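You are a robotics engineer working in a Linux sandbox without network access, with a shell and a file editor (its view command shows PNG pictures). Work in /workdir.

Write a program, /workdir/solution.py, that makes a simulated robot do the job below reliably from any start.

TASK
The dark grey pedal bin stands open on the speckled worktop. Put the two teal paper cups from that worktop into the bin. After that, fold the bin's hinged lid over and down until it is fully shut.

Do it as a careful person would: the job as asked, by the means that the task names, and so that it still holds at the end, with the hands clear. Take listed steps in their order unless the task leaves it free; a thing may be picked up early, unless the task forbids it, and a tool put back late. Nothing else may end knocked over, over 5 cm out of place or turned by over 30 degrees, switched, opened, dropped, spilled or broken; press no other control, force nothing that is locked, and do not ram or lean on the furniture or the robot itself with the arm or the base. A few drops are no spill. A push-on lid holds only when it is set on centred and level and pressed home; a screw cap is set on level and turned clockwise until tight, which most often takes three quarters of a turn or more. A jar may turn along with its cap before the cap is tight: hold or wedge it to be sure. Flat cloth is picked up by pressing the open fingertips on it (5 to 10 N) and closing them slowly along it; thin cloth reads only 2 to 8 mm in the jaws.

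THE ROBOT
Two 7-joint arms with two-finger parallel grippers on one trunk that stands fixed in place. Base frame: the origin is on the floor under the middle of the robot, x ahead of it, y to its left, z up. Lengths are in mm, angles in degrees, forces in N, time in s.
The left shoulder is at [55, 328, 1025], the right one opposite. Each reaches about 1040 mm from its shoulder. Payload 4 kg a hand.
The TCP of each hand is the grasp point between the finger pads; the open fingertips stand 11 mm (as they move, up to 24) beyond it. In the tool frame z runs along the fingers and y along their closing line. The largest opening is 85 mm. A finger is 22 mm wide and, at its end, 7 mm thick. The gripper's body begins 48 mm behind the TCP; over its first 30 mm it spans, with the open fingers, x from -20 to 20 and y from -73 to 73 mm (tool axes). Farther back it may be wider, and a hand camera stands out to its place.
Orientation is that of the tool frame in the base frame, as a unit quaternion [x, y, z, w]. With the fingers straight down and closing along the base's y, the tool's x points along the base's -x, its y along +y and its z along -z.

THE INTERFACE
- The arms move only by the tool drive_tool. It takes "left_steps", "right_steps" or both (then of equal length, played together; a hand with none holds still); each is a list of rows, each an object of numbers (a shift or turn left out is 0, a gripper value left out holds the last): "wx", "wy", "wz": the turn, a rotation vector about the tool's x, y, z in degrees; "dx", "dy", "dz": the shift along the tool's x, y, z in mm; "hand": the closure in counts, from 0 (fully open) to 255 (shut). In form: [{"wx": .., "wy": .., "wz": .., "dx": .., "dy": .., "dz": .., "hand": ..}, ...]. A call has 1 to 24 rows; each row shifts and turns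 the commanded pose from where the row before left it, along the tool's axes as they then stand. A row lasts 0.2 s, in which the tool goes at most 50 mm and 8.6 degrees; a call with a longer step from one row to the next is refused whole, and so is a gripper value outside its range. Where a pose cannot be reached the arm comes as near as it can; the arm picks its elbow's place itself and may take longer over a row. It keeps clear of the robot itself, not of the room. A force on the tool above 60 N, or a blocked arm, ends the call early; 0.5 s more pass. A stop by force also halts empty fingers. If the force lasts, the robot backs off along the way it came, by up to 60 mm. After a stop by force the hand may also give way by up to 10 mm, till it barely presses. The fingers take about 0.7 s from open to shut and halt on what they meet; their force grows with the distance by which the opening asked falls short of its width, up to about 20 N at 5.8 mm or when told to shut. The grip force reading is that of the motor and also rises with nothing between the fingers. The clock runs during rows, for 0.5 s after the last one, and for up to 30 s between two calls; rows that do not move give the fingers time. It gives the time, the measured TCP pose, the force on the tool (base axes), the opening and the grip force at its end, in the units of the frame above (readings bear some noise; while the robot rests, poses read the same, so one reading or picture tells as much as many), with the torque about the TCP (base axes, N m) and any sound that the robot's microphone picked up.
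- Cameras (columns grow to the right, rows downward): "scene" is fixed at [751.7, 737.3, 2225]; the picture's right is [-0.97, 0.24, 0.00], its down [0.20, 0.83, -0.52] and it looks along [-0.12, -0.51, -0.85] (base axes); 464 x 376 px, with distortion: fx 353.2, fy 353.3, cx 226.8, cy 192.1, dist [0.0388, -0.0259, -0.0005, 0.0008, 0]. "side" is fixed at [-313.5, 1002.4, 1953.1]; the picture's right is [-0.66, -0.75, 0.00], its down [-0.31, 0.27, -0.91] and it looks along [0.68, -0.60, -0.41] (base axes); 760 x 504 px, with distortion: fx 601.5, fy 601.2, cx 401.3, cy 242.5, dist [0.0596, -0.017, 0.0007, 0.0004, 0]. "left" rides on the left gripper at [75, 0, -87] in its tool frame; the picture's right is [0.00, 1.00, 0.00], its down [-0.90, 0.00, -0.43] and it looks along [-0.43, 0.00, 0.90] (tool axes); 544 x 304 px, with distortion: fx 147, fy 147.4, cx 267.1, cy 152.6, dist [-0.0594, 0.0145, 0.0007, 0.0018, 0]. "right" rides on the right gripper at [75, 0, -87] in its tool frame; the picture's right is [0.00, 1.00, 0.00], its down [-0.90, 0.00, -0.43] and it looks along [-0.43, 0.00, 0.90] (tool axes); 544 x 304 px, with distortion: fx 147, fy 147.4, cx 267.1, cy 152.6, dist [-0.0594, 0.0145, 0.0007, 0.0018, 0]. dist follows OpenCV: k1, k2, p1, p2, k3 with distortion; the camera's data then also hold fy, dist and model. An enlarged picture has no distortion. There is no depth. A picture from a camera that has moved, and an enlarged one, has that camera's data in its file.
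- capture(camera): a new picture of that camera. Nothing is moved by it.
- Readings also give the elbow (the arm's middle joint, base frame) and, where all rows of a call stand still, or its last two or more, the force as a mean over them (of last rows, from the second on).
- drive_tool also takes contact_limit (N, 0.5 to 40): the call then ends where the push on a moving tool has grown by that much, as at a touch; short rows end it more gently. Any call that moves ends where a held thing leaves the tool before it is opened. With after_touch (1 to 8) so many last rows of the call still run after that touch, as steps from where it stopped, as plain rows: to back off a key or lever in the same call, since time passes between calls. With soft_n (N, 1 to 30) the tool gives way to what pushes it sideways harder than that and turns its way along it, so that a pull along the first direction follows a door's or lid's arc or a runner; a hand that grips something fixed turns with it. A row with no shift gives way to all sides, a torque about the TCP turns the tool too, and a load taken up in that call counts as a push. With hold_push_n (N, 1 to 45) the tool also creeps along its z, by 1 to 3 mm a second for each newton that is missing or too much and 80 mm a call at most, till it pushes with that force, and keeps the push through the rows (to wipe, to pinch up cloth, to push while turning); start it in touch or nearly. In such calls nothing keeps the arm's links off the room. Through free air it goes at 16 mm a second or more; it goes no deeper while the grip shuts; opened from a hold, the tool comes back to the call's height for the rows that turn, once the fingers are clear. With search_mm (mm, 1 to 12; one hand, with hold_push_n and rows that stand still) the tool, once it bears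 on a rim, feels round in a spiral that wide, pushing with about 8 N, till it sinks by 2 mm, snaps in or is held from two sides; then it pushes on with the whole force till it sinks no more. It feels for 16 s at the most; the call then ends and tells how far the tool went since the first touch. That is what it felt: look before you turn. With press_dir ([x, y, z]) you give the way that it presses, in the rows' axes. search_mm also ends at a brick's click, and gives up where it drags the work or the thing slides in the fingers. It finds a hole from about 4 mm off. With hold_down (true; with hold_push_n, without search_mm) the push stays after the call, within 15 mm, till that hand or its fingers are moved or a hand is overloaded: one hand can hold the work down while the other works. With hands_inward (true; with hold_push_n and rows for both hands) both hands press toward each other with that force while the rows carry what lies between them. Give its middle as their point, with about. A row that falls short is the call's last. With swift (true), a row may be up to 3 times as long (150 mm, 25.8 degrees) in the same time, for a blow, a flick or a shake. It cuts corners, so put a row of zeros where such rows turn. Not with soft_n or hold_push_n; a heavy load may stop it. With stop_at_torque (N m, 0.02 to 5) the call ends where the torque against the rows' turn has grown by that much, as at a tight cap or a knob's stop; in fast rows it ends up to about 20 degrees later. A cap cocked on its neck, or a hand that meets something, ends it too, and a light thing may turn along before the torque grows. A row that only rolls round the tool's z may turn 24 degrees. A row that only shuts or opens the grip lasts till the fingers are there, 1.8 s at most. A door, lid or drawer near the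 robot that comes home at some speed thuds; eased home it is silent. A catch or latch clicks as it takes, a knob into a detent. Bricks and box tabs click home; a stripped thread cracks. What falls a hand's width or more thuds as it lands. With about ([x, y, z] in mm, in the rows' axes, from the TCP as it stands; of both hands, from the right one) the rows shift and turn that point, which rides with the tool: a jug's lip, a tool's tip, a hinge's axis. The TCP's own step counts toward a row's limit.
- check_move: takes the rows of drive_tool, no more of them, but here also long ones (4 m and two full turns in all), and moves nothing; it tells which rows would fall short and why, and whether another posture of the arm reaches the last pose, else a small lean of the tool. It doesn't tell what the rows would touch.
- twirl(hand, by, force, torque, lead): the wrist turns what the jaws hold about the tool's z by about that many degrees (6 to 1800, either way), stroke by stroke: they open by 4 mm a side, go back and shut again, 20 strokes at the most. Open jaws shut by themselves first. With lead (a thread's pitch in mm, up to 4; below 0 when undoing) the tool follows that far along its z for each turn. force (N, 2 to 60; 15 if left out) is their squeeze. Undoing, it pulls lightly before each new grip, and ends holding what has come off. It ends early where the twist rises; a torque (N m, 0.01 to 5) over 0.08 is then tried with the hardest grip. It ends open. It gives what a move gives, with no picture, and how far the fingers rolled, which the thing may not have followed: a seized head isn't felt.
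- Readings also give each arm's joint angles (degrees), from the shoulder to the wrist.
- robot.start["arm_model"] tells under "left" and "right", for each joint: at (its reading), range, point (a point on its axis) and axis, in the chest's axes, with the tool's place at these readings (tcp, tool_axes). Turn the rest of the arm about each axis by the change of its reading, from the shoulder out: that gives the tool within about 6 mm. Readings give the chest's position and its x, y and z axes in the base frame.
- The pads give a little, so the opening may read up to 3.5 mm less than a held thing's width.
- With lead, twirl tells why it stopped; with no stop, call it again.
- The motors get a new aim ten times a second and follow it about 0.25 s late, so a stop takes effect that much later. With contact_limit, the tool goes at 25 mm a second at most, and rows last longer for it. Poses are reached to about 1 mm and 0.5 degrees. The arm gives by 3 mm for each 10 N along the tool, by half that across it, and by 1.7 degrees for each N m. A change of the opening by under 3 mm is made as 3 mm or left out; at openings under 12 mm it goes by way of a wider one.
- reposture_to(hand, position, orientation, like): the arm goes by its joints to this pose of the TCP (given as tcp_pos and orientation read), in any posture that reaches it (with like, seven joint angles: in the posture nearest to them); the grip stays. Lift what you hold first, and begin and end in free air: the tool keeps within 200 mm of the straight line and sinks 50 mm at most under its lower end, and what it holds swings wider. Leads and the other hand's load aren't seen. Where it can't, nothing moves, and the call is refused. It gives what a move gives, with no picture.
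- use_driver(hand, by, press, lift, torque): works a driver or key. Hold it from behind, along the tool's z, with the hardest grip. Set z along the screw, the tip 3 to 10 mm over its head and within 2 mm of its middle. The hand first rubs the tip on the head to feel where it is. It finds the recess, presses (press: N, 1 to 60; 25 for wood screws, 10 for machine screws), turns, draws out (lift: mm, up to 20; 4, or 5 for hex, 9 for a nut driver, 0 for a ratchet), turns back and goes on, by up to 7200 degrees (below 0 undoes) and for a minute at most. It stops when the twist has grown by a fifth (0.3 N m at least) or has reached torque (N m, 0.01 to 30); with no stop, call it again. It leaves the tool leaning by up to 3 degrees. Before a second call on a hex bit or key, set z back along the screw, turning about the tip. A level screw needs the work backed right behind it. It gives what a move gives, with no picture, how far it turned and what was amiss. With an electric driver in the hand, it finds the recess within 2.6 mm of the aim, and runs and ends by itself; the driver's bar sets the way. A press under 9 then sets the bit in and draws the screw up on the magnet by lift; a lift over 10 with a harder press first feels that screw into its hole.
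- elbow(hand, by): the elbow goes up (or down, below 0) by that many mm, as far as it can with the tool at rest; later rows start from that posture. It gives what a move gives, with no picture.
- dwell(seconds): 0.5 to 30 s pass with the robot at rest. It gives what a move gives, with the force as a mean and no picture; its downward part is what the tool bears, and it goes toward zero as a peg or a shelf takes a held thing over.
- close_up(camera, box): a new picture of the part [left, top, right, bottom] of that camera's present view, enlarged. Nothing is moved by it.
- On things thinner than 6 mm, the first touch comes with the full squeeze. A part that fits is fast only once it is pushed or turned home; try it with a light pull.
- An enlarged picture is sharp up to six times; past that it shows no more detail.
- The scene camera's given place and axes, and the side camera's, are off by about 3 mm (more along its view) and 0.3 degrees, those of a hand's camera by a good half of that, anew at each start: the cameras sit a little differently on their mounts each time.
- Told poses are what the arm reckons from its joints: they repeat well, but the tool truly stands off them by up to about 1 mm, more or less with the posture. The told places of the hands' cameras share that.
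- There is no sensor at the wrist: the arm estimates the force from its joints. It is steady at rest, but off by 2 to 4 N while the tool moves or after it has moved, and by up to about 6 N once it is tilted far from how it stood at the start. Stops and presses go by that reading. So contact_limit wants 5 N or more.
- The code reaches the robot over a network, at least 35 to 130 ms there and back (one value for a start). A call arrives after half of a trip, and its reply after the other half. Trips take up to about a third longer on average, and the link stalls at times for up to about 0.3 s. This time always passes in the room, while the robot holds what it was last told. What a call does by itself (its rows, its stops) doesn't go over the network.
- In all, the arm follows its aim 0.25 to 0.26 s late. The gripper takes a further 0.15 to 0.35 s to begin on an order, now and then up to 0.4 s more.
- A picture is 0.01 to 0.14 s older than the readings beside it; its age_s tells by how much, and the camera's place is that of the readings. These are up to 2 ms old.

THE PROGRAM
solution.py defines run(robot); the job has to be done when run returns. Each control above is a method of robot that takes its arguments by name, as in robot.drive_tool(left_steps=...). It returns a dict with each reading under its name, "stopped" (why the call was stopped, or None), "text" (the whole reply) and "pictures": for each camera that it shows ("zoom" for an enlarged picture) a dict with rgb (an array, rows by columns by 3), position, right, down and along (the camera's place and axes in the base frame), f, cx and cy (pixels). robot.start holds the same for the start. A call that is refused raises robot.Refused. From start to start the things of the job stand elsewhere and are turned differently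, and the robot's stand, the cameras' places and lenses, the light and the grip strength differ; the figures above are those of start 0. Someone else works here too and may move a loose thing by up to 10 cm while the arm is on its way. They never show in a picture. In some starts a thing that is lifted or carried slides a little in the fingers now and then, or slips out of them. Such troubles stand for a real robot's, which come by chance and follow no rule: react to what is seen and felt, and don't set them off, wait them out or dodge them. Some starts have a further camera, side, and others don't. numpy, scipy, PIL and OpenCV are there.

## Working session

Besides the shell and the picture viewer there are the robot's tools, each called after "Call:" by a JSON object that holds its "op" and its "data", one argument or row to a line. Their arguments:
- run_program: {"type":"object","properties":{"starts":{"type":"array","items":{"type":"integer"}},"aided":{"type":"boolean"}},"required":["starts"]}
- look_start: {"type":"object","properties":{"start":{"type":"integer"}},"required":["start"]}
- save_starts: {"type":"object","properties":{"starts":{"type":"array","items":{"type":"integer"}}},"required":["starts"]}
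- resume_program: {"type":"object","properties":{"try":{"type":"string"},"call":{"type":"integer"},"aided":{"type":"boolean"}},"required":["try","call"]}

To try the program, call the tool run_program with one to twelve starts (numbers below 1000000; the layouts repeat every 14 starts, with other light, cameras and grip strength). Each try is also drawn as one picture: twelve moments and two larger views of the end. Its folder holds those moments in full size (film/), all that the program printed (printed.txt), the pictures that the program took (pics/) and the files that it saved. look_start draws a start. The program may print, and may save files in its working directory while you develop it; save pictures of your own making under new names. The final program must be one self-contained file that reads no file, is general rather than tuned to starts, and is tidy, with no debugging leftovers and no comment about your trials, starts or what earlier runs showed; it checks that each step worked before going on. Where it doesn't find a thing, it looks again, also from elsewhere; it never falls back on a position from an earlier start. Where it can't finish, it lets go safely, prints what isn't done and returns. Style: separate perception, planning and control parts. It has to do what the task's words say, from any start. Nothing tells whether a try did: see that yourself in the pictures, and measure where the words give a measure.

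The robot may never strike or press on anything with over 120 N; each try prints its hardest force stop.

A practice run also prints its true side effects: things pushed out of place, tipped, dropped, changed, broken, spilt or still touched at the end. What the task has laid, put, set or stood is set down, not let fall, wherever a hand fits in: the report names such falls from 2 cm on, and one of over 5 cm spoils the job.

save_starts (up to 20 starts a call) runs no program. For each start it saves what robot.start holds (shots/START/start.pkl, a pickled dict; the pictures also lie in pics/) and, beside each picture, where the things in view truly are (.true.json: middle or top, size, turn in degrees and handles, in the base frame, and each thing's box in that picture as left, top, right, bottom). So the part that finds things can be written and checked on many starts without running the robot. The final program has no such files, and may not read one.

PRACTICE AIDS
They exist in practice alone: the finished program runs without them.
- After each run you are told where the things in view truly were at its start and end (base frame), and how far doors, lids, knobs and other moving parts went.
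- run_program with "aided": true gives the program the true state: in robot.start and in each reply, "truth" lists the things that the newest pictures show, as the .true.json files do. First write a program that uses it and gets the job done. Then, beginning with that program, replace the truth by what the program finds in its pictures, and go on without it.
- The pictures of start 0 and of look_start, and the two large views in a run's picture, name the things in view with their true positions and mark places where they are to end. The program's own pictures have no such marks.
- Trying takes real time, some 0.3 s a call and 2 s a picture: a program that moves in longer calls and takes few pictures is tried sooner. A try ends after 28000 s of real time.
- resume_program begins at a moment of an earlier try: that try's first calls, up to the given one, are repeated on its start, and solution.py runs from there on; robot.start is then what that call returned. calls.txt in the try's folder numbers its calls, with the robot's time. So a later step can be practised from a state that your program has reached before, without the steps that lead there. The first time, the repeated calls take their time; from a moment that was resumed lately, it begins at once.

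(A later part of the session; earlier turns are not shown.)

```bash
cd /workdir; cp solution.py dev/good_036.py; cat /tmp/stress.txt | cut -c1-260; for s in 43 49; do echo == $s; grep -v "look_at_cup\|still_holds" runs/036_start$s/trace.txt | cut -c1-170; done
```

```text
0 1 OK  [[576, 450], [890, 425]] l31/8 >BIN clr15 f3 t13 | l40/12 >BIN clr13 f6 t18 | inset 32 lim 14 n75 21s
1 1 OK  [[807, 144], [959, 222]] r50/17 >BIN clr14 f5 t26 | l60/16 >(800,120) r50/17 >BIN clr13 f4 t26 | inset 9 lim 18 n113 13s
2 1 OK  [[549, 505], [1012, 269]] l21/6 >(540,110) r19/9 >BIN clr18 f3 t8 | l60/17 >(540,140) r19/9 >BIN clr15 f2 t12 | inset 38 lim 12 n139 61s
3 1 OK  [[709, 223], [824, 295]] r40/15 >BIN clr15 f3 t19 | l31/10 >(640,110) r31/13 >BIN clr13 f5 t12 | inset -75 lim 20 n125 33s
4 1 OK  [[924, 64], [862, -28]] r50/18 >BIN clr14 f3 t20 | l50/17 >(750,-40) r31/17 >BIN clr17 f3 t12 | inset -89 lim 16 n120 30s
5 1 OK  [[828, 223], [905, -19]] l50/15 >(620,20) r19/9 >BIN clr15 f3 t9 | l31/10 >(620,20) r19/10 >BIN clr18 f2 t10 | inset 70 lim 19 n127 64s
6 1 OK  [[732, -171], [667, -280]] r19/9 >BIN clr15 f3 t12 | r31/9 >BIN clr14 f3 t12 | inset 83 lim 20 n73 29s
7 1 OK  [[747, 370], [993, 262]] l31/9 >(630,70) r19/10 >BIN clr16 f3 t8 | l50/16 >(630,100) r19/11 >BIN clr14 f2 t13 | inset -88 lim 18 n135 51s
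8 1 OK  [[710, 424], [877, 244]] l31/8 >(640,-20) r31/10 >BIN clr16 f3 t12 | l40/12 >(640,-20) r19/10 >BIN clr16 f2 t12 | inset 65 lim 20 n126 53s
9 1 OK  [[711, 690], [635, 523]] l19/8 >BIN clr19 f2 t11 | l31/9 >BIN clr15 f3 t12 | inset 52 lim 20 n69 19s
10 1 OK  [[842, 116], [878, 228]] r50/16 >BIN clr14 f4 t22 | l40/12 >(640,80) r19/10 >BIN clr16 f3 t8 | inset 99 lim 20 n98 31s
11 1 OK  [[800, 203], [893, 319]] r50/18 >BIN clr14 f4 t23 | l40/12 >(670,130) r31/12 >BIN clr14 f4 t12 | inset 59 lim 16 n106 25s
12 1 OK  [[421, 239], [611, 2]] r19/10 >BIN clr21 f2 t7 | r19/9 >BIN clr15 f2 t10 | inset 36 lim 20 n76 27s
13 1 OK  [[550, -264], [747, -18]] r19/8 >BIN clr22 f2 t10 | r31/11 >BIN clr14 f4 t12 | inset 70 lim 13 n74 22s
0 2 OK  [[667, 377], [819, 590]] l31/8 >BIN clr15 f3 t13 | l31/11 >BIN clr13 f6 t14 | inset 55 lim 20 n80 20s
1 2 OK  [[793, 205], [995, 247]] r50/17 >BIN clr14 f4 t23 | l60/17 >(790,150) r50/19 >BIN clr14 f4 t27 | inset -11 lim 15 n111 14s
2 2 OK  [[674, 396], [994, 275]] l31/8 >(540,110) r19/9 >BIN clr18 f3 t8 | l50/16 >(540,140) r19/9 >BIN clr15 f2 t12 | inset 40 lim 12 n139 51s
3 2 OK  [[659, 255], [970, 368]] r40/15 >BIN clr15 f3 t19 | l50/14 >(640,110) r31/13 >BIN clr13 f5 t12 | inset -91 lim 19 n129 27s
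4 2 OK  [[826, 14], [881, -149]] r40/16 >BIN clr15 f3 t18 | r50/19 >BIN clr14 f3 t20 | inset -61 lim 17 n97 10s
5 2 OK  [[729, 102], [889, -42]] r31/12 >BIN clr16 f3 t15 | r50/16 >BIN clr14 f4 t23 | inset 63 lim 20 n82 7s
6 2 OK  [[765, -163], [719, -236]] r19/13 >BIN clr15 f3 t12 | r31/10 >BIN clr14 f3 t12 | inset 47 lim 17 n75 23s
7 2 OK  [[670, 257], [902, 251]] r40/14 >BIN clr14 f3 t19 | l40/12 >(630,70) r19/10 >BIN clr17 f2 t13 | inset 81 lim 14 n107 36s
8 2 OK  [[732, 293], [900, 308]] r50/16 >BIN clr14 f4 t22 | l40/12 >(640,10) r31/11 >BIN clr17 f3 t11 | inset 48 lim 20 n106 30s
9 2 OK  [[668, 745], [593, 462]] l19/7 >BIN clr19 f2 t11 | l31/9 >BIN clr15 f3 t12 | inset 4 lim 20 n71 20s
10 2 OK  [[781, 152], [791, 332]] r40/14 >BIN clr14 f3 t19 | l31/9 >(640,50) r19/10 >BIN clr18 f3 t11 | inset 101 lim 20 n95 36s
11 2 OK  [[816, 64], [852, 374]] l31/12 >(670,100) r31/12 >BIN clr15 f3 t12 | l31/11 >(670,160) r31/13 >BIN clr15 f3 t12 | inset -95 lim 19 n136 36s
12 2 OK  [[456, 209], [542, 149]] r19/10 >BIN clr21 f2 t7 | r19/9 >BIN clr15 f2 t10 | inset 69 lim 20 n75 21s
13 2 OK  [[527, -149], [913, -80]] r9/10 >BIN clr20 f2 t8 | r50/15 >BIN clr13 f5 t27 | inset 45 lim 18 n75 13s
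0 11 OK  [[664, 406], [1020, 540]] l31/8 >BIN clr15 f3 t13 | l61L/41 >(640,460) l18U/11 >BIN clr13 f6 t14 | inset 50 lim 18 n90 34s
1 11 BAD [[949, 121], [974, 252]] l50/17 >(820,140) r50/17 >BIN clr14 f5 t26 | !no cup can be reached !no cup can be reached !no cup can be reached inset -2 lim 18 n82 9s
2 11 BAD [[533, 435], [948, 97]] r50/16 >BIN clr14 f3 t21 | !no cup can be reached !no cup can be reached !no cup can be reached inset -14 lim 17 n52 4s
3 11 BAD [[694, 88], [938, 511]] r31/16 >BIN clr15 f3 t12 | !no cup can be reached !no cup can be reached !no cup can be reached inset -55 lim 19 n72 10s
4 11 BAD [[929, 33], [831, 92]] l50/17 >(750,-80) r31/15 >BIN clr18 f3 t12 | !no cup can be reached !no cup can be reached !no cup can be reached inset -42 lim 20 n86 26s
5 11 BAD [[778, 109], [759, 0]] r40/14 >BIN clr14 f4 t20 | !no cup can be reached !no cup can be reached !no cup can be reached inset 56 lim 18 n58 7s
6 11 OK  [[864, -105], [695, -386]] r41L/37 >(620,-290) r19/8 >BIN clr15 f3 t12 | r40/15 >BIN clr14 f4 t19 | inset 75 lim 20 n95 46s
7 11 BAD [[782, 340], [1070, 309]] l31/9 >(630,70) r19/10 >BIN clr16 f3 t8 | !no cup can be reached !no cup can be reached !no cup can be reached inset -88 lim 18 n78 26s
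8 11 OK  [[747, 321], [839, 497]] l31/9 >(640,-20) r31/10 >BIN clr16 f3 t12 | l40L/17 >(640,-20) r22L/41 >BIN clr12 f7 t20 | inset 62 lim 19 n122 61s
9 11 OK  [[669, 721], [594, 395]] l30L/14 >(630,380) l30L/14 >(630,380) l30L/14 >BIN clr10 f10 t26 | l31/8 >BIN clr13 f4 t11 | inset 42 lim 20 n100 55s
10 11 OK  [[739, 10], [777, 111]] r31/13 >BIN clr15 f3 t12 | l32L/33 >(640,80) r19/10 >BIN clr14 f3 t14 | inset 58 lim 20 n93 36s
11 11 BAD [[750, 115], [966, 349]] r40/14 >BIN clr14 f4 t19 | !no cup can be reached !no cup can be reached !no cup can be reached inset 77 lim 15 n49 8s
12 11 OK  [[487, 246], [452, 22]] r5L/18 >BIN clr14 f4 t10 | r31/11 >BIN clr15 f3 t13 | inset 68 lim 20 n70 19s
13 11 OK  [[518, -133], [837, 57]] r9/10 >BIN clr20 f2 t8 | l40L/19 >(590,10) r19/9 >BIN clr19 f3 t8 | inset 35 lim 13 n92 43s
0 12 OK  [[562, 430], [899, 396]] l30L/11 >(620,430) l31/8 >BIN clr15 f3 t13 | l40/12 >BIN clr13 f6 t18 | inset 42 lim 17 n96 43s
1 12 BAD [[772, 190], [1016, 323]] l40L/17 >(770,130) l40L/17 >(770,130) l40L/17 >(770,130) l40L/17 >(770,130) l40L/17 >(770,130) l40L/17 >(770,130) inset 30 lim 17 n117 37s
2 12 OK  [[707, 464], [968, 115]] l50/16 >(540,110) r19/9 >BIN clr18 f3 t8 | l30L/15 >(540,140) r19/9 >BIN clr15 f2 t12 | inset 53 lim 12 n138 54s
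3 12 OK  [[715, 281], [814, 311]] l30L/17 >(670,220) r31/14 >BIN clr15 f3 t12 | l31/10 >(640,110) r31/13 >BIN clr14 f4 t11 | inset 28 lim 16 n147 53s
4 12 OK  [[1000, 110], [984, -129]] r60/40 >(750,-80) r31/15 >BIN clr18 f3 t12 | l60L/22 >(750,-40) r50L/23 >BIN clr14 f3 t16 | inset -41 lim 14 n156 33s
5 12 OK  [[664, 270], [962, -63]] l40L/16 >(620,20) l40L/17 >(620,20) r22L/36 >BIN clr12 f9 t19 | l60/19 >(620,20) r19/10 >BIN clr15 f3 t7 | inset 61 lim 17 n139 54s
6 12 OK  [[766, -132], [810, -245]] r23L/41 >(640,-270) r19/8 >BIN clr15 f3 t12 | r31/12 >BIN clr15 f3 t12 | inset 75 lim 13 n106 51s
== 43
[27] survey 5.7s bin [658.7 -86.3] -47.4 cups [[844.9, 178.3, 1.0], [922.9, 264.7, 1.0]]
[27] route 9.4s left lean 40 cost 13 spot [790. 100.]
[40] grip 0.0s w 8.6 f 39.7
[53] set_down [760.6  90.  990.5] cup bottom 910.9 f 39.9
[73] survey 5.3s bin [658.4 -86.3] -47.4 cups [[789.4, 100.4, 1.0], [923.8, 264.8, 1.0]]
[73] route 2.3s right lean 40 cost 19 spot None
[87] grip 0.0s w 8.3 f 40.1
[90] lowering_for 0.1s clr 14.0 fall 3.9 tilt 19
[107] look_at_bin 2.7s [658.1 -86. ] -47.5 lid 94
[109] lowering_for 0.1s clr 14.0 fall 3.9 tilt 19
[116] set_down [ 697.2  -87.7 1025.5] cup bottom 937.3 f 39.6
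[125] cups_in_bin 1.6s [[686.0, -105.0, 1.0]]
[144] survey 4.7s bin [658.4 -86.3] -47.4 cups [[923.3, 264.4, 1.0]]
[144] route 5.9s left lean 50 cost 14 spot [830. 130.]
[158] grip 0.0s w 7.9 f 39.9
[170] set_down [832.  161.7 993.2] cup bottom 911.4 f 39.8
[187] survey 4.3s bin [659.  -86.3] -47.4 cups [[829.9, 131.1, 1.0]]
[187] route 11.4s right lean 50 cost 17 spot [ 860. -240.]
[200] grip 0.0s w 7.6 f 39.6
[216] fit_held_cup 0.2s [ 2.9 -0.   5.6] 4deg
[217] set_down [ 830.4 -231.3  995.1] cup bottom 910.3 f 39.4
[236] survey 4.2s bin [658.7 -86.3] -47.2 cups [[860.8, -238.1, 1.0]]
[236] route 6.1s right lean 31 cost 36 spot None
[246]  hop x1 [  -6.1   64.7 -103.4   15.7   81.6   90.3   38.5] got [ -6.9  63.6 -93.9  16.3  71.7  88.6  38.6]
[254] grip 0.0s w 7.6 f 39.5
[257] lowering_for 0.1s clr 12.9 fall 2.4 tilt 24
[270] look_at_bin 2.0s [658.1 -85.7] -47.5 lid 94
[272] lowering_for 0.1s clr 13.0 fall 2.4 tilt 24
[280] set_down [ 623.7  -81.2 1020. ] cup bottom 935.7 f 40.0
[289] cups_in_bin 1.2s [[686.0, -105.0, 1.0], [595.0, -80.0, 1.0]]
[302] look_at_bin 2.4s [659.  -86.3] -47.4 lid 94
[302] plan_folding 8.9s right 33
[315] look_at_bin 2.6s [657.8 -86.3] -46.1 lid 93
[319] ['heard: thud']
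[323] look_at_bin 2.6s [660.2 -86.9] -34.0 lid 1
[340] look_at_bin 2.2s [659.3 -85.1] -4.5 lid 1
Done: both cups are in the bin and its lid is shut.
real 705 cpu 98
== 49
[5]  hop x1 [ -97.5    4.3 -137.2   87.4   11.6   87.4  -87.6] got [ -87.3    4.7 -128.4   87.1   12.6   87.7  -88.9]
[12]  hop x1 [-101.     7.8 -140.2   93.4   25.1   90.6  -58.4] got [ -92.9    8.9 -134.3   93.3   26.3   91.4  -60.5]
[27] survey 6.9s bin [ 643.4 -182.3] 95.2 cups [[936.6, 305.4, 1.0], [664.1, 332.8, 1.0]]
[27] route 2.5s right lean 50 cost 16 spot None
[40] grip 0.0s w 8.4 f 43.5
[43] lowering_for 0.0s clr 14.6 fall 3.2 tilt 21
[57] look_at_bin 2.1s [ 644.  -185.3] 95.0 lid 93
[59] fit_held_cup 0.1s [ 3.9 -0.  -2.9] 1deg
[59] lowering_for 0.1s clr 13.7 fall 3.8 tilt 21
[67] set_down [ 644.  -157.4 1009.9] cup bottom 938.2 f 43.7
[77] cups_in_bin 1.3s [[619.0, -137.0, 0.1]]
[82]  hop x2 [-107.2   35.8 -154.6   79.9   38.7   79.4  -17.5] got [-106.7   35.9 -154.7   79.7   39.1   79.8  -17.4]
[92] survey 3.8s bin [ 643.4 -182.6] 95.2 cups [[936.7, 305.6, 1.0]]
[92] route 15.7s left lean 40 cost 14 spot [630.  40.]
[105] grip 0.0s w 8.8 f 43.9
[117] set_down [598.5  36.9 991. ] cup bottom 911.4 f 43.9
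[133] survey 4.5s bin [ 643.4 -182.6] 95.2 cups [[627.3, 41.6, 1.0]]
[133] route 9.5s right lean 19 cost 10 spot None
[146] grip 0.0s w 6.4 f 42.9
[149] fit_held_cup 0.2s [-2.   0.   1.9] 5deg
[149] lowering_for 0.1s clr 16.3 fall 2.7 tilt 9
[162] look_at_bin 1.7s [ 644.  -184.1] 95.1 lid 94
[164] lowering_for 0.1s clr 17.2 fall 2.6 tilt 9
[171] set_down [ 682.2 -187.5 1021.8] cup bottom 937.1 f 42.9
[179] cups_in_bin 1.5s [[619.0, -137.0, 0.1], [681.0, -208.0, 1.0]]
[184]  hop x2 [-107.2   35.8 -154.6   79.9   38.7   79.4  -17.5] got [-106.7   35.9 -154.7   79.8   39.1   79.7  -17.4]
[188] look_at_bin 2.1s [ 643.1 -182.6] 95.2 lid 94
[188] plan_folding 10.3s left 29
[202] look_at_bin 2.5s [ 642.8 -182.9] 95.6 lid 94
[206] ['heard: thud']
[210] look_at_bin 2.2s [ 641.6 -189.8] 98.6 lid 2
[231] look_at_bin 1.6s [ 644. -185.] 65.9 lid 0
Done: both cups are in the bin and its lid is shut.
real 525 cpu 78
```

View /workdir/runs/036_start49/film.png

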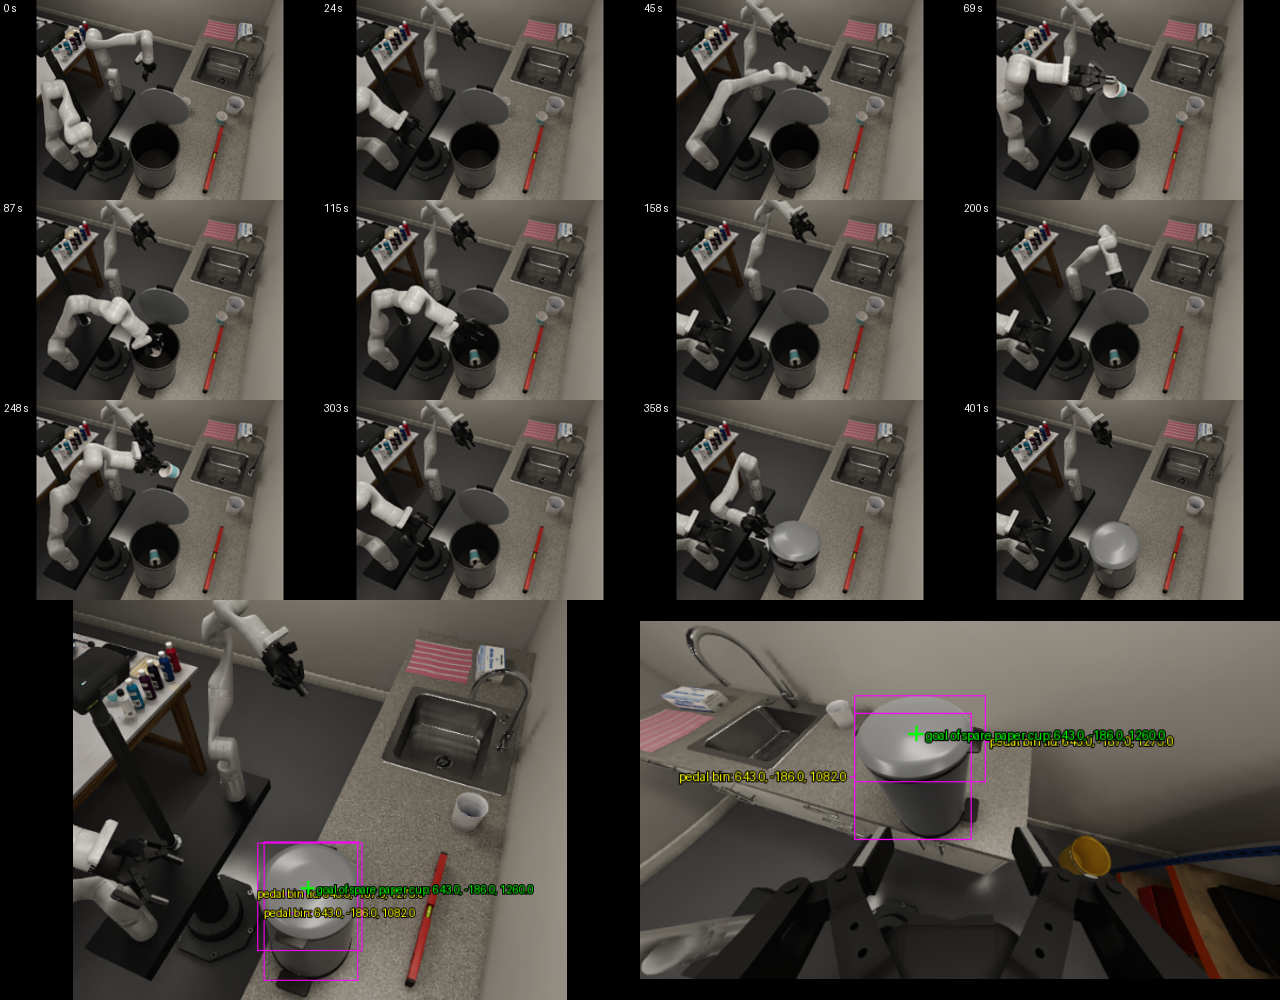

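```bash
cd /workdir && wc -l src/*.py && cat src/00_head.py src/10_see.py
```

```text
  136 src/00_head.py
  306 src/10_see.py
  137 src/12_see.py
  398 src/20_plan.py
  281 src/22_plan.py
  161 src/30_control.py
  296 src/40_job.py
 1715 total
"""Put two paper cups into a pedal bin, then fold its lid shut.

Lengths are in mm, angles in degrees, places in the robot's base frame.
The file has four parts: shapes, perception, planning, and control with the job itself.
"""
import contextlib
import itertools
from dataclasses import dataclass, field, replace

import cv2
import numpy as np
from scipy import ndimage
from scipy.spatial.transform import Rotation

# ======================================================================================
# Shapes: what the things of the job measure, and small geometric helpers
# ======================================================================================

UP = np.array([0.0, 0.0, 1.0])
HANDS = ("left", "right")
CUP_COUNT = 2

WORKTOP_Z = 910.0
BIN_FLOOR_Z = WORKTOP_Z + 24.0
BIN_RIM_Z = WORKTOP_Z + 345.0
BIN_INNER, BIN_OUTER = 115.0, 125.0
PEDAL_BAR = (58.0, BIN_INNER)  # on the bin's floor, from the middle away from the hinge
HINGE_Z = BIN_RIM_Z + 4.0
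LID_RADIUS, LID_OPEN, LID_UNDERSIDE = 123.5, 94.0, -1.0
LID_DOME = ([0.0, 50.0, 85.0, 112.0, LID_RADIUS], [38.0, 35.0, 29.0, 18.0, 9.0])  # radius, height
TAB_END, TAB_HALF_WIDTH = 270.0, 36.0
CUP_HALF, CUP_FOOT, CUP_MOUTH, CUP_LIP = 39.0, 24.5, 34.0, 36.0
CUP_BAND = (-26.0, 21.0)  # the teal band, along the axis from the cup's middle
CUP_TAPER = np.degrees(np.arctan2(CUP_MOUTH - CUP_FOOT, 2 * CUP_HALF))
CUP_LEAN = np.degrees(np.arctan2(CUP_LIP - CUP_FOOT, 2 * CUP_HALF))  # of one on its side


def unit(v):
    v = np.asarray(v, float)
    return v / np.maximum(np.linalg.norm(v, axis=-1, keepdims=True), 1e-9)


def dot(a, b):
    return np.einsum("...i,...i->...", a, b)


def heading(azimuth):
    """The level unit vector(s) of an azimuth."""
    a = np.radians(azimuth)
    return np.stack([np.cos(a), np.sin(a), np.zeros_like(a)], -1)


def azimuth_of(v):
    return np.degrees(np.arctan2(v[..., 1], v[..., 0]))


def angle_between(a, b):
    return np.degrees(np.arccos(np.clip(dot(unit(a), unit(b)), -1, 1)))


def turn(axis, angle):
    return Rotation.from_rotvec(unit(axis) * angle, degrees=True).as_matrix()


def at_height(xy, z):
    xy = np.asarray(xy, float)[..., :2]
    return np.concatenate([xy, np.full_like(xy[..., :1], z)], -1)


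def tool_frame(along, closing):
    """Tool axes as columns, from the fingers' direction and roughly their closing line."""
    z = unit(along)
    x = unit(np.cross(closing, z))
    return np.stack([x, np.cross(z, x), z], -1)


def leaning_tool(azimuth, lean, camera_ahead=True):
    """Fingers down and leaning toward an azimuth, with a level closing line."""
    along = heading(azimuth) * np.sin(np.radians(lean)) - UP * np.cos(np.radians(lean))
    return tool_frame(along, heading(azimuth + (-90 if camera_ahead else 90)))


def cup_radius(along):
    return np.interp(along, [-CUP_HALF, CUP_HALF], [CUP_FOOT, CUP_MOUTH])


def cup_drop(axis_z):
    """How far a cup's lowest point lies under its middle, from its axis' upward part."""
    level = np.sqrt(np.maximum(1 - axis_z ** 2, 1e-6))
    return np.maximum(CUP_HALF * axis_z + CUP_FOOT * level, -CUP_HALF * axis_z + CUP_LIP * level)


@dataclass
class Cup:
    """A cup's middle and its axis from foot to mouth, in the base or in the tool frame."""
    middle: np.ndarray
    axis: np.ndarray

    def seen_from(self, position, axes):
        return Cup((self.middle - position) @ axes, self.axis @ axes)

    def carried_by(self, position, axes):
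        return Cup(position + self.middle @ axes.T, self.axis @ axes.T)

    @property
    def lying(self):
        return abs(self.axis[2]) < 0.7


@dataclass
class Bin:
    """The bin's place, the azimuth from its middle to the hinge, and the lid's angle."""
    xy: np.ndarray
    hinge: float
    lid: float = LID_OPEN

    @property
    def mouth(self):
        return at_height(self.xy, BIN_RIM_Z)

    @property
    def pivot(self):
        return at_height(self.xy, HINGE_Z) + BIN_OUTER * heading(self.hinge)

    def lid_axes(self, angle=None):
        """The lid's directions: from hinge to tab, along the hinge, and out of its dome."""
        a = np.radians(self.lid if angle is None else angle)[..., None]
        back = heading(self.hinge)
        return UP * np.sin(a) - back * np.cos(a), heading(self.hinge + 90), UP * np.cos(a) + back * np.sin(a)

    def lid_point(self, out, across, up, angle=None):
        a, b, c = self.lid_axes(angle)
        out, across, up = (np.asarray(v, float)[..., None] for v in (out, across, up))
        return self.pivot + out * a + across * b + up * c


# ======================================================================================
# Perception: known shapes fitted to calibrated pictures
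# ======================================================================================

CUP_SEEN = 0.5  # the score from which a fitted cup counts as seen
SPECKLED = 0.014  # the grain from which a surface counts as speckled


class Picture:
    """A picture with its camera's geometry."""

    def __init__(self, data, camera):
        self.camera = camera
        self.rgb = np.asarray(data["rgb"], np.float32)
        self.height, self.width = self.rgb.shape[:2]
        self.position = np.array(data["position"], float)
        self.axes = np.array([data["right"], data["down"], data["along"]], float).T
        self.focal = np.array([data["f"], data.get("fy") or data["f"]], float)
        self.centre = np.array([data["cx"], data["cy"]], float)
        self.dist = np.array(data["dist"] if data.get("dist") is not None else np.zeros(5), float)
        grey = self.rgb.mean(-1)
        self.planes = {("grey", 0): grey / np.percentile(grey, 80)}

    def plane(self, name, blur=0.0):
        """A measure of each pixel, blurred over so many pixels."""
        blur = round(2 ** (round(2 * np.log2(blur)) / 2), 2) if blur > 0.3 else 0
        if (name, 0) not in self.planes:
            self.planes[name, 0] = getattr(self, name)().astype(np.float32)
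        if (name, blur) not in self.planes:
            self.planes[name, blur] = cv2.GaussianBlur(self.planes[name, 0], (0, 0), blur)
        return self.planes[name, blur]

    def teal(self):
        """How teal each pixel is, from 0 to 1, once the colour cast is taken out."""
        level = self.rgb.mean(-1)
        cast = np.median((self.rgb / (level[..., None] + 1))[self.plane("grey") > 0.5], 0)
        red, green, blue = np.moveaxis(self.rgb / cast, -1, 0)
        return np.clip(((np.minimum(green, blue) - red - 0.5 * np.abs(blue - green)) / (level + 15) - 0.04) / 0.3, 0, 1)

    def grain(self):
        """The strength of fine light grain without direction, as the worktop has; zero at edges and in the dark."""
        down, right = np.gradient(np.log(self.plane("grey", 1.0) + 0.1))
        a, b, c = (cv2.GaussianBlur(v, (0, 0), 3.0) for v in (down * down, right * right, down * right))
        spread = np.hypot(a - b, 2 * c)
        weak, strong = np.sqrt(np.maximum(a + b - spread, 0)), np.sqrt(a + b + spread)
        return cv2.medianBlur(weak * (strong < 2.2 * weak) * (self.plane("grey", 2.0) > 0.4), 5)

    def edges(self):
        """Twice the direction across the edge at each pixel, as a vector of length up to one."""
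        down, right = np.gradient(np.log(self.plane("grey", 1.0) + 0.1))
        return np.stack([right * right - down * down, 2 * right * down], -1) / (right * right + down * down + 0.012 ** 2)[..., None]

    def sample(self, name, pixels, blur=0.0):
        plane = self.plane(name, blur)
        values = [ndimage.map_coordinates(layer, [pixels[..., 1], pixels[..., 0]], order=1, mode="nearest")
                  for layer in np.moveaxis(np.atleast_3d(plane), -1, 0)]
        return np.stack(values, -1) if plane.ndim == 3 else values[0]

    def scale(self, point):
        """Pixels to a millimetre at a point."""
        return self.focal[0] / max((point - self.position) @ self.axes[:, 2], 60)

    def project(self, points):
        """Pixels of points, and whether they fall in the picture."""
        local = (points - self.position) @ self.axes
        depth = np.maximum(local[..., 2], 1e-3)
        x, y = np.clip(local[..., 0] / depth, -3, 3), np.clip(local[..., 1] / depth, -3, 3)
        k1, k2, p1, p2, k3 = self.dist
        r2 = x * x + y * y
        gain = 1 + r2 * (k1 + r2 * (k2 + r2 * k3))
        bent = [x * gain + 2 * p1 * x * y + p2 * (r2 + 2 * x * x), y * gain + p1 * (r2 + 2 * y * y) + 2 * p2 * x * y]
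        pixels = np.stack(bent, -1) * self.focal + self.centre
        size = np.array([self.width, self.height])
        widest = 1.5 * ((np.maximum(self.centre, size - self.centre) / self.focal) ** 2).sum()
        return pixels, (local[..., 2] > 20) & (r2 < widest) & ((pixels >= 1) & (pixels <= size - 2)).all(-1)

    def on_level(self, pixel, z):
        """The point at height z that a pixel shows, or None."""
        matrix = np.array([[self.focal[0], 0, self.centre[0]], [0, self.focal[1], self.centre[1]], [0, 0, 1]])
        ray = self.axes @ [*cv2.undistortPoints(np.array([[pixel]], float), matrix, self.dist)[0, 0], 1]
        return self.position + ray * (z - self.position[2]) / ray[2] if ray[2] < -0.05 and self.position[2] > z else None

    def box_round(self, point, radius):
        """The part of the picture that shows a ball round a point, or None."""
        directions = unit([d for d in itertools.product((-1, 0, 1), repeat=3) if any(d)])
        if not self.project(point)[1]:
            return None
        pixels = self.project(point + radius * directions)[0]
        low, high = np.maximum(pixels.min(0), 0), np.minimum(pixels.max(0), [self.width, self.height])
        return [int(v) for v in (*low, *np.ceil(high))] if (high - low).min() > 8 else None

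    def outline(self, loops):
        """Along the outline of stacked closed loops: pixels, outward normals, spacing, and presence in the picture."""
        pixels, inside = self.project(loops)
        first = pixels[..., 0, :, :]
        normals = (np.roll(first, -1, -2) - np.roll(first, 1, -2))[..., ::-1] * [0.5, -0.5]
        normals *= np.sign(dot(normals, first).sum(-1))[..., None, None]
        outermost = np.argmax(dot(pixels, normals[..., None, :, :]), -2)[..., None, :, None]
        pixels = np.take_along_axis(pixels, outermost, -3)[..., 0, :, :]
        return pixels, unit(normals), np.linalg.norm(normals, axis=-1), inside[..., 0, :]

    def step(self, name, pixels, normals, reach):
        """A measure just inside and just outside an outline."""
        return (self.sample(name, pixels + side * reach * normals, 0.6 * reach) for side in (-1, 1))

    def edge(self, pixels, normals, reach):
        """How well the picture's edges run along an outline, up to about 1."""
        doubled = np.stack([normals[..., 0] ** 2 - normals[..., 1] ** 2, 2 * normals[..., 0] * normals[..., 1]], -1)
        return dot(self.sample("edges", pixels, 0.6 * reach), doubled) * np.hypot(1, reach / 6)


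def climb(score, start, steps, rounds):
    """The best parameters near a start by pattern search; score takes them in rows."""
    best, steps = np.array(start, float), np.array(steps, float)
    moves = np.array(sorted(itertools.product((-1, 0, 1), repeat=len(best)), key=np.count_nonzero))[:60]
    for _ in range(8 * rounds):
        values = score(best + moves * steps)
        pick = np.argmax(values)
        best += moves[pick] * steps
        if pick == 0:
            steps, rounds = steps / 2, rounds - 1
            if not rounds:
                break
    return best, values[pick]


def peaks(values, places, spacing, count):
    """The places of the highest values, no two of them nearer than a spacing."""
    values, found = np.array(values, float), []
    while len(found) < count and values.max() > -np.inf:
        found.append(places[np.argmax(values)])
        values[np.linalg.norm(places - found[-1], axis=-1) < spacing] = -np.inf
    return found


def level_grid(xs, ys, z):
    return np.stack([*np.meshgrid(xs, ys, indexing="ij"), np.full((len(xs), len(ys)), z)], -1)


AROUND = heading(np.arange(0, 360, 7.5))


def behind_lid(points, eye, bin_):
    """Whether the lid hides points from an eye."""
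    out, across, up = (v[..., None, :] for v in bin_.lid_axes())
    middle = bin_.pivot[..., None, :] + LID_RADIUS * out
    near, far = dot(eye - middle, up), dot(points - middle, up)
    crossing = eye + (points - eye) * (near / np.where(near * far < 0, near - far, 1))[..., None]
    return (near * far < 0) & (np.linalg.norm(crossing - middle, axis=-1) < LID_RADIUS + 4)


def bin_evidence(picture, bin_, reach):
    """How well a picture shows a bin's mouth, foot and lid, each from 0 to 1. The bin may be a stack."""
    reach = max(reach * picture.scale(bin_.mouth.reshape(-1, 3)[0]), 0.9)
    mouth = bin_.mouth[..., None, :] + BIN_INNER * AROUND + UP
    pixels, normals, _, seen = picture.outline(mouth[..., None, :, :])
    inner, outer = picture.step("grey", pixels, normals, reach)
    seen &= ~behind_lid(mouth, picture.position, bin_) & (AROUND @ heading(bin_.hinge)[..., None] < 0.94)[..., 0]
    dark = np.exp(-(inner / 0.3) ** 2)
    parts = [seen * dark * np.tanh((outer - inner) / 0.3)]

    foot = at_height(bin_.xy, WORKTOP_Z + 4)[..., None, :] + BIN_OUTER * AROUND
    pixels, normals, _, seen = picture.outline(foot[..., None, :, :])
    inner, outer = picture.step("grey", pixels, normals, reach)
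    seen &= (dot(unit(picture.position - foot), AROUND) > 0.08) & ~behind_lid(foot, picture.position, bin_)
    parts.append(seen * np.tanh((outer - inner) / 0.6))

    out, across, up = (v[..., None, None, :] for v in bin_.lid_axes())
    radii, heights = np.array([[LID_RADIUS, *LID_DOME[0][:0:-1]], [LID_UNDERSIDE, *LID_DOME[1][:0:-1]]])[..., None, None]
    rings = bin_.pivot[..., None, None, :] + LID_RADIUS * out + heights * up + radii * (AROUND[:, :1] * out + AROUND[:, 1:2] * across)
    pixels, normals, _, seen = picture.outline(rings)
    inner, outer = picture.step("grey", pixels, normals, reach)
    parts.append(seen * (AROUND[:, 0] > -0.9) * np.tanh(np.abs(outer - inner) / (0.15 * (outer + inner) + 0.03)))
    return np.stack([part.mean(-1) for part in parts], -1)


def bin_score(pictures, rows, lid, reach):
    """The fit to the pictures of bins given as rows of x, y and the hinge's azimuth; hand cameras count most."""
    bins = Bin(rows[:, :2], rows[:, 2], lid)
    weights = [(1.0 if picture.camera in HANDS else 0.15 if reach < 4 else 0.6) for picture in pictures]
    return sum(w * bin_evidence(picture, bins, reach) @ [1.0, 0.5, 0.4] for w, picture in zip(weights, pictures))


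def refine_bin(pictures, bin_):
    """The bin near a guess that fits the pictures best, and its score."""
    row = [*bin_.xy, bin_.hinge]
    for reach, steps, rounds in ((8, (6, 6, 3), 2), (4, (3, 3, 1.5), 2), (2, (1.2, 1.2, 0.6), 3)):
        row, score = climb(lambda rows: bin_score(pictures, rows, bin_.lid, reach), row, steps, rounds)
    return Bin(row[:2], row[2], bin_.lid), score


def find_bin(pictures):
    """The open bin, found by its black mouth, or None."""
    places = level_grid(np.arange(380, 1150, 12), np.arange(-950, 950, 12), BIN_RIM_Z).reshape(-1, 3)
    votes = 0
    for picture in pictures:
        (near, seen), (far, _) = (picture.project(places[:, None] + radius * AROUND[::2]) for radius in (102, 140))
        inner, outer = picture.sample("grey", near, 0.7), picture.sample("grey", far, 0.7)
        votes = votes + (seen * np.exp(-(inner / 0.12) ** 2) * np.clip((outer - inner) / 0.2, 0, 1)).mean(-1)
    fits = []
    for place in peaks(votes, places[:, :2], 60, 3):
        rows = np.array([[*place, hinge] for hinge in range(-180, 180, 4)])
        hinges = peaks(bin_score(pictures, rows, LID_OPEN, 8), rows[:, 2:], 15, 2)
        fits += [refine_bin(pictures, Bin(place, hinge[0])) for hinge in hinges]
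    best = max(fits, key=lambda fit: fit[1])[0]
    return best if max(bin_evidence(picture, best, 4)[0] for picture in pictures) > 0.2 else None


def fit_lid(pictures, bin_):
    """The bin with its lid at the angle that fits the pictures best."""
    angles = np.linspace(0, LID_OPEN, 95)
    scores = bin_score(pictures, np.tile([*bin_.xy, bin_.hinge], (len(angles), 1)), angles, 4)
    return replace(bin_, lid=angles[np.argmax(scores)])


def hidden_by_bin(points, eye, bin_):
    """Whether the bin or its lid hides points outside it from an eye."""
    toward = eye - points
    below_rim = np.clip((BIN_RIM_Z - points[..., 2]) / np.maximum(toward[..., 2], 1e-6), 0, 1)
    offset, toward = points[..., :2] - bin_.xy, toward[..., :2]
    nearest = offset + np.clip(-dot(offset, toward) / dot(toward, toward), 0, below_rim)[..., None] * toward
    return (np.linalg.norm(nearest, axis=-1) < BIN_OUTER + 6) | behind_lid(points[None], eye, bin_)[0]


def cup_evidence(picture, cup, reach, squash=np.eye(3)):
    """How well a picture shows a cup's teal band, its lip and its bottom, each up to about 1. The cup may be a stack."""
    scale = picture.scale(cup.middle.reshape(-1, 3)[0])
    reach = max(reach * scale, 0.9)
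    middle, axis = cup.middle[..., None, :], cup.axis[..., None, :]
    height = dot(picture.position - middle, axis)
    front = picture.position - middle - height[..., None] * axis
    distance = np.linalg.norm(front, axis=-1) + 1e-6
    facing = (cup_radius(0) + height * (CUP_MOUTH - CUP_FOOT) / (2 * CUP_HALF)) / distance

    def outline(along, radius, angle):
        radial = np.cos(angle)[..., None] * unit(front) + np.sin(angle)[..., None] * np.cross(axis, unit(front))
        points = middle + np.asarray(along)[..., None] * axis + np.asarray(radius)[..., None] * radial @ squash
        return picture.outline(points[..., None, :, :])

    corners, places = [0, 18, 25, 43, 50], np.arange(50)
    along = np.interp(places, corners, np.array(CUP_BAND)[[0, 0, 1, 1, 0]])
    angle = np.interp(places, corners, [-1, 1, 1, -1, -1]) * np.arccos(np.clip(facing, -1, 1))
    pixels, normals, spacing, seen = outline(along, cup_radius(along), angle)
    inner, outer = picture.step("teal", pixels, normals, reach)
    band = (seen * np.clip(4 - 4 * facing, 0, 1) * spacing * (inner - outer - 0.4 * np.exp(-inner / 0.12))).sum(-1) / (200 * scale)

    angle = np.radians(azimuth_of(AROUND))
    pixels, normals, _, seen = outline(CUP_HALF - 1.5, CUP_LIP - 1, angle)
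    lip = (seen * ((np.cos(angle) > facing) | (height > CUP_HALF)) * picture.edge(pixels, normals, reach)).mean(-1)

    pixels, normals, _, seen = outline(1.5 - CUP_HALF, CUP_FOOT, angle)
    share = 2 * CUP_HALF / np.maximum(height + CUP_HALF, 2 * CUP_HALF)
    through_mouth = np.hypot(share * distance + (1 - share) * CUP_FOOT * np.cos(angle), (1 - share) * CUP_FOOT * np.sin(angle))
    seen &= (np.cos(angle) > facing) | (height < -CUP_HALF) | (through_mouth < CUP_MOUTH)
    return np.stack([band, lip, (seen * picture.edge(pixels, normals, reach)).mean(-1)], -1)


def cup_score(pictures, cup, reach, squash=np.eye(3)):
    """The fit of cups to the pictures; the nearer a camera, the more it counts."""
    place = cup.middle.reshape(-1, 3)[0]
    weights = np.array([np.linalg.norm(picture.position - place) ** (-1.0 if reach > 4 else -2.0) for picture in pictures])
    return sum(w * cup_evidence(picture, cup, reach, squash) @ [1.0, 0.8, 0.4] for w, picture in zip(weights / weights.sum(), pictures))


def resting_cups(rows, rise, floor):
    """Cups at rest from rows of x, y and azimuth, with their axis risen by an angle."""
    axis = heading(rows[..., -1]) * np.cos(np.radians(rise)) + UP * np.sin(np.radians(rise))
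    return Cup(at_height(rows, floor + cup_drop(axis.ravel()[2])), axis)


def fit_cup(pictures, near, spread, floor=WORKTOP_Z, others=()):
    """The resting cup, standing, upside down or lying, that fits best round a place and apart from others; and its score."""
    def apart(points):
        return np.all([np.linalg.norm(points[..., :2] - other.middle[:2], axis=-1) > 48 for other in others], 0)

    steps = np.arange(-spread, spread + 1, 8.0)
    places = level_grid(near[0] + steps, near[1] + steps, 0).reshape(-1, 3)
    fits = []
    for rise, azimuths in ((90, [0]), (-90, [0]), (CUP_LEAN, range(0, 360, 30))):
        rows = np.concatenate([places + [0, 0, azimuth] for azimuth in azimuths])
        values = cup_score(pictures, resting_cups(rows, rise, floor), 8) * apart(rows)
        for row in peaks(values, rows, 25, 3):
            for reach, step in ((5, 4.0), (2.5, 2.0), (1.5, 0.8)):
                row, _ = climb(lambda rows: cup_score(pictures, resting_cups(rows, rise, floor), reach),
                               row[:2 + (abs(rise) < 90)], [step, step, 2 * step][:2 + (abs(rise) < 90)], 2)
            cup = resting_cups(row, rise, floor)
            fits.append((cup, cup_score(pictures, cup, 2.5) * apart(row)))
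    return max(fits, key=lambda fit: fit[1])


def teal_places(picture, floor=WORKTOP_Z):
    """Where cups would stand that made the teal spots of a picture, with each spot's area in square mm."""
    count, _, stats, middles = cv2.connectedComponentsWithStats((picture.plane("teal", 0.7) > 0.3).astype(np.uint8))
    for k in range(1, count):
        place = picture.on_level(middles[k], floor + CUP_HALF - 4)
        if place is not None and 250 < place[0] < 1300 and abs(place[1]) < 1200:
            area = stats[k, cv2.CC_STAT_AREA] / picture.scale(place) ** 2
            place = place + 22 * heading(azimuth_of(place - picture.position))
            if stats[k, cv2.CC_STAT_AREA] >= 3 and 60 < area < 12000:
                yield place, area


def is_teal_cup(pictures, cup):
    """Whether some picture shows a fitted cup's band and some its lip."""
    band, lip, _ = np.max([cup_evidence(picture, cup, 2.5) for picture in pictures], 0)
    return band > 0.08 and lip > 0.35
```

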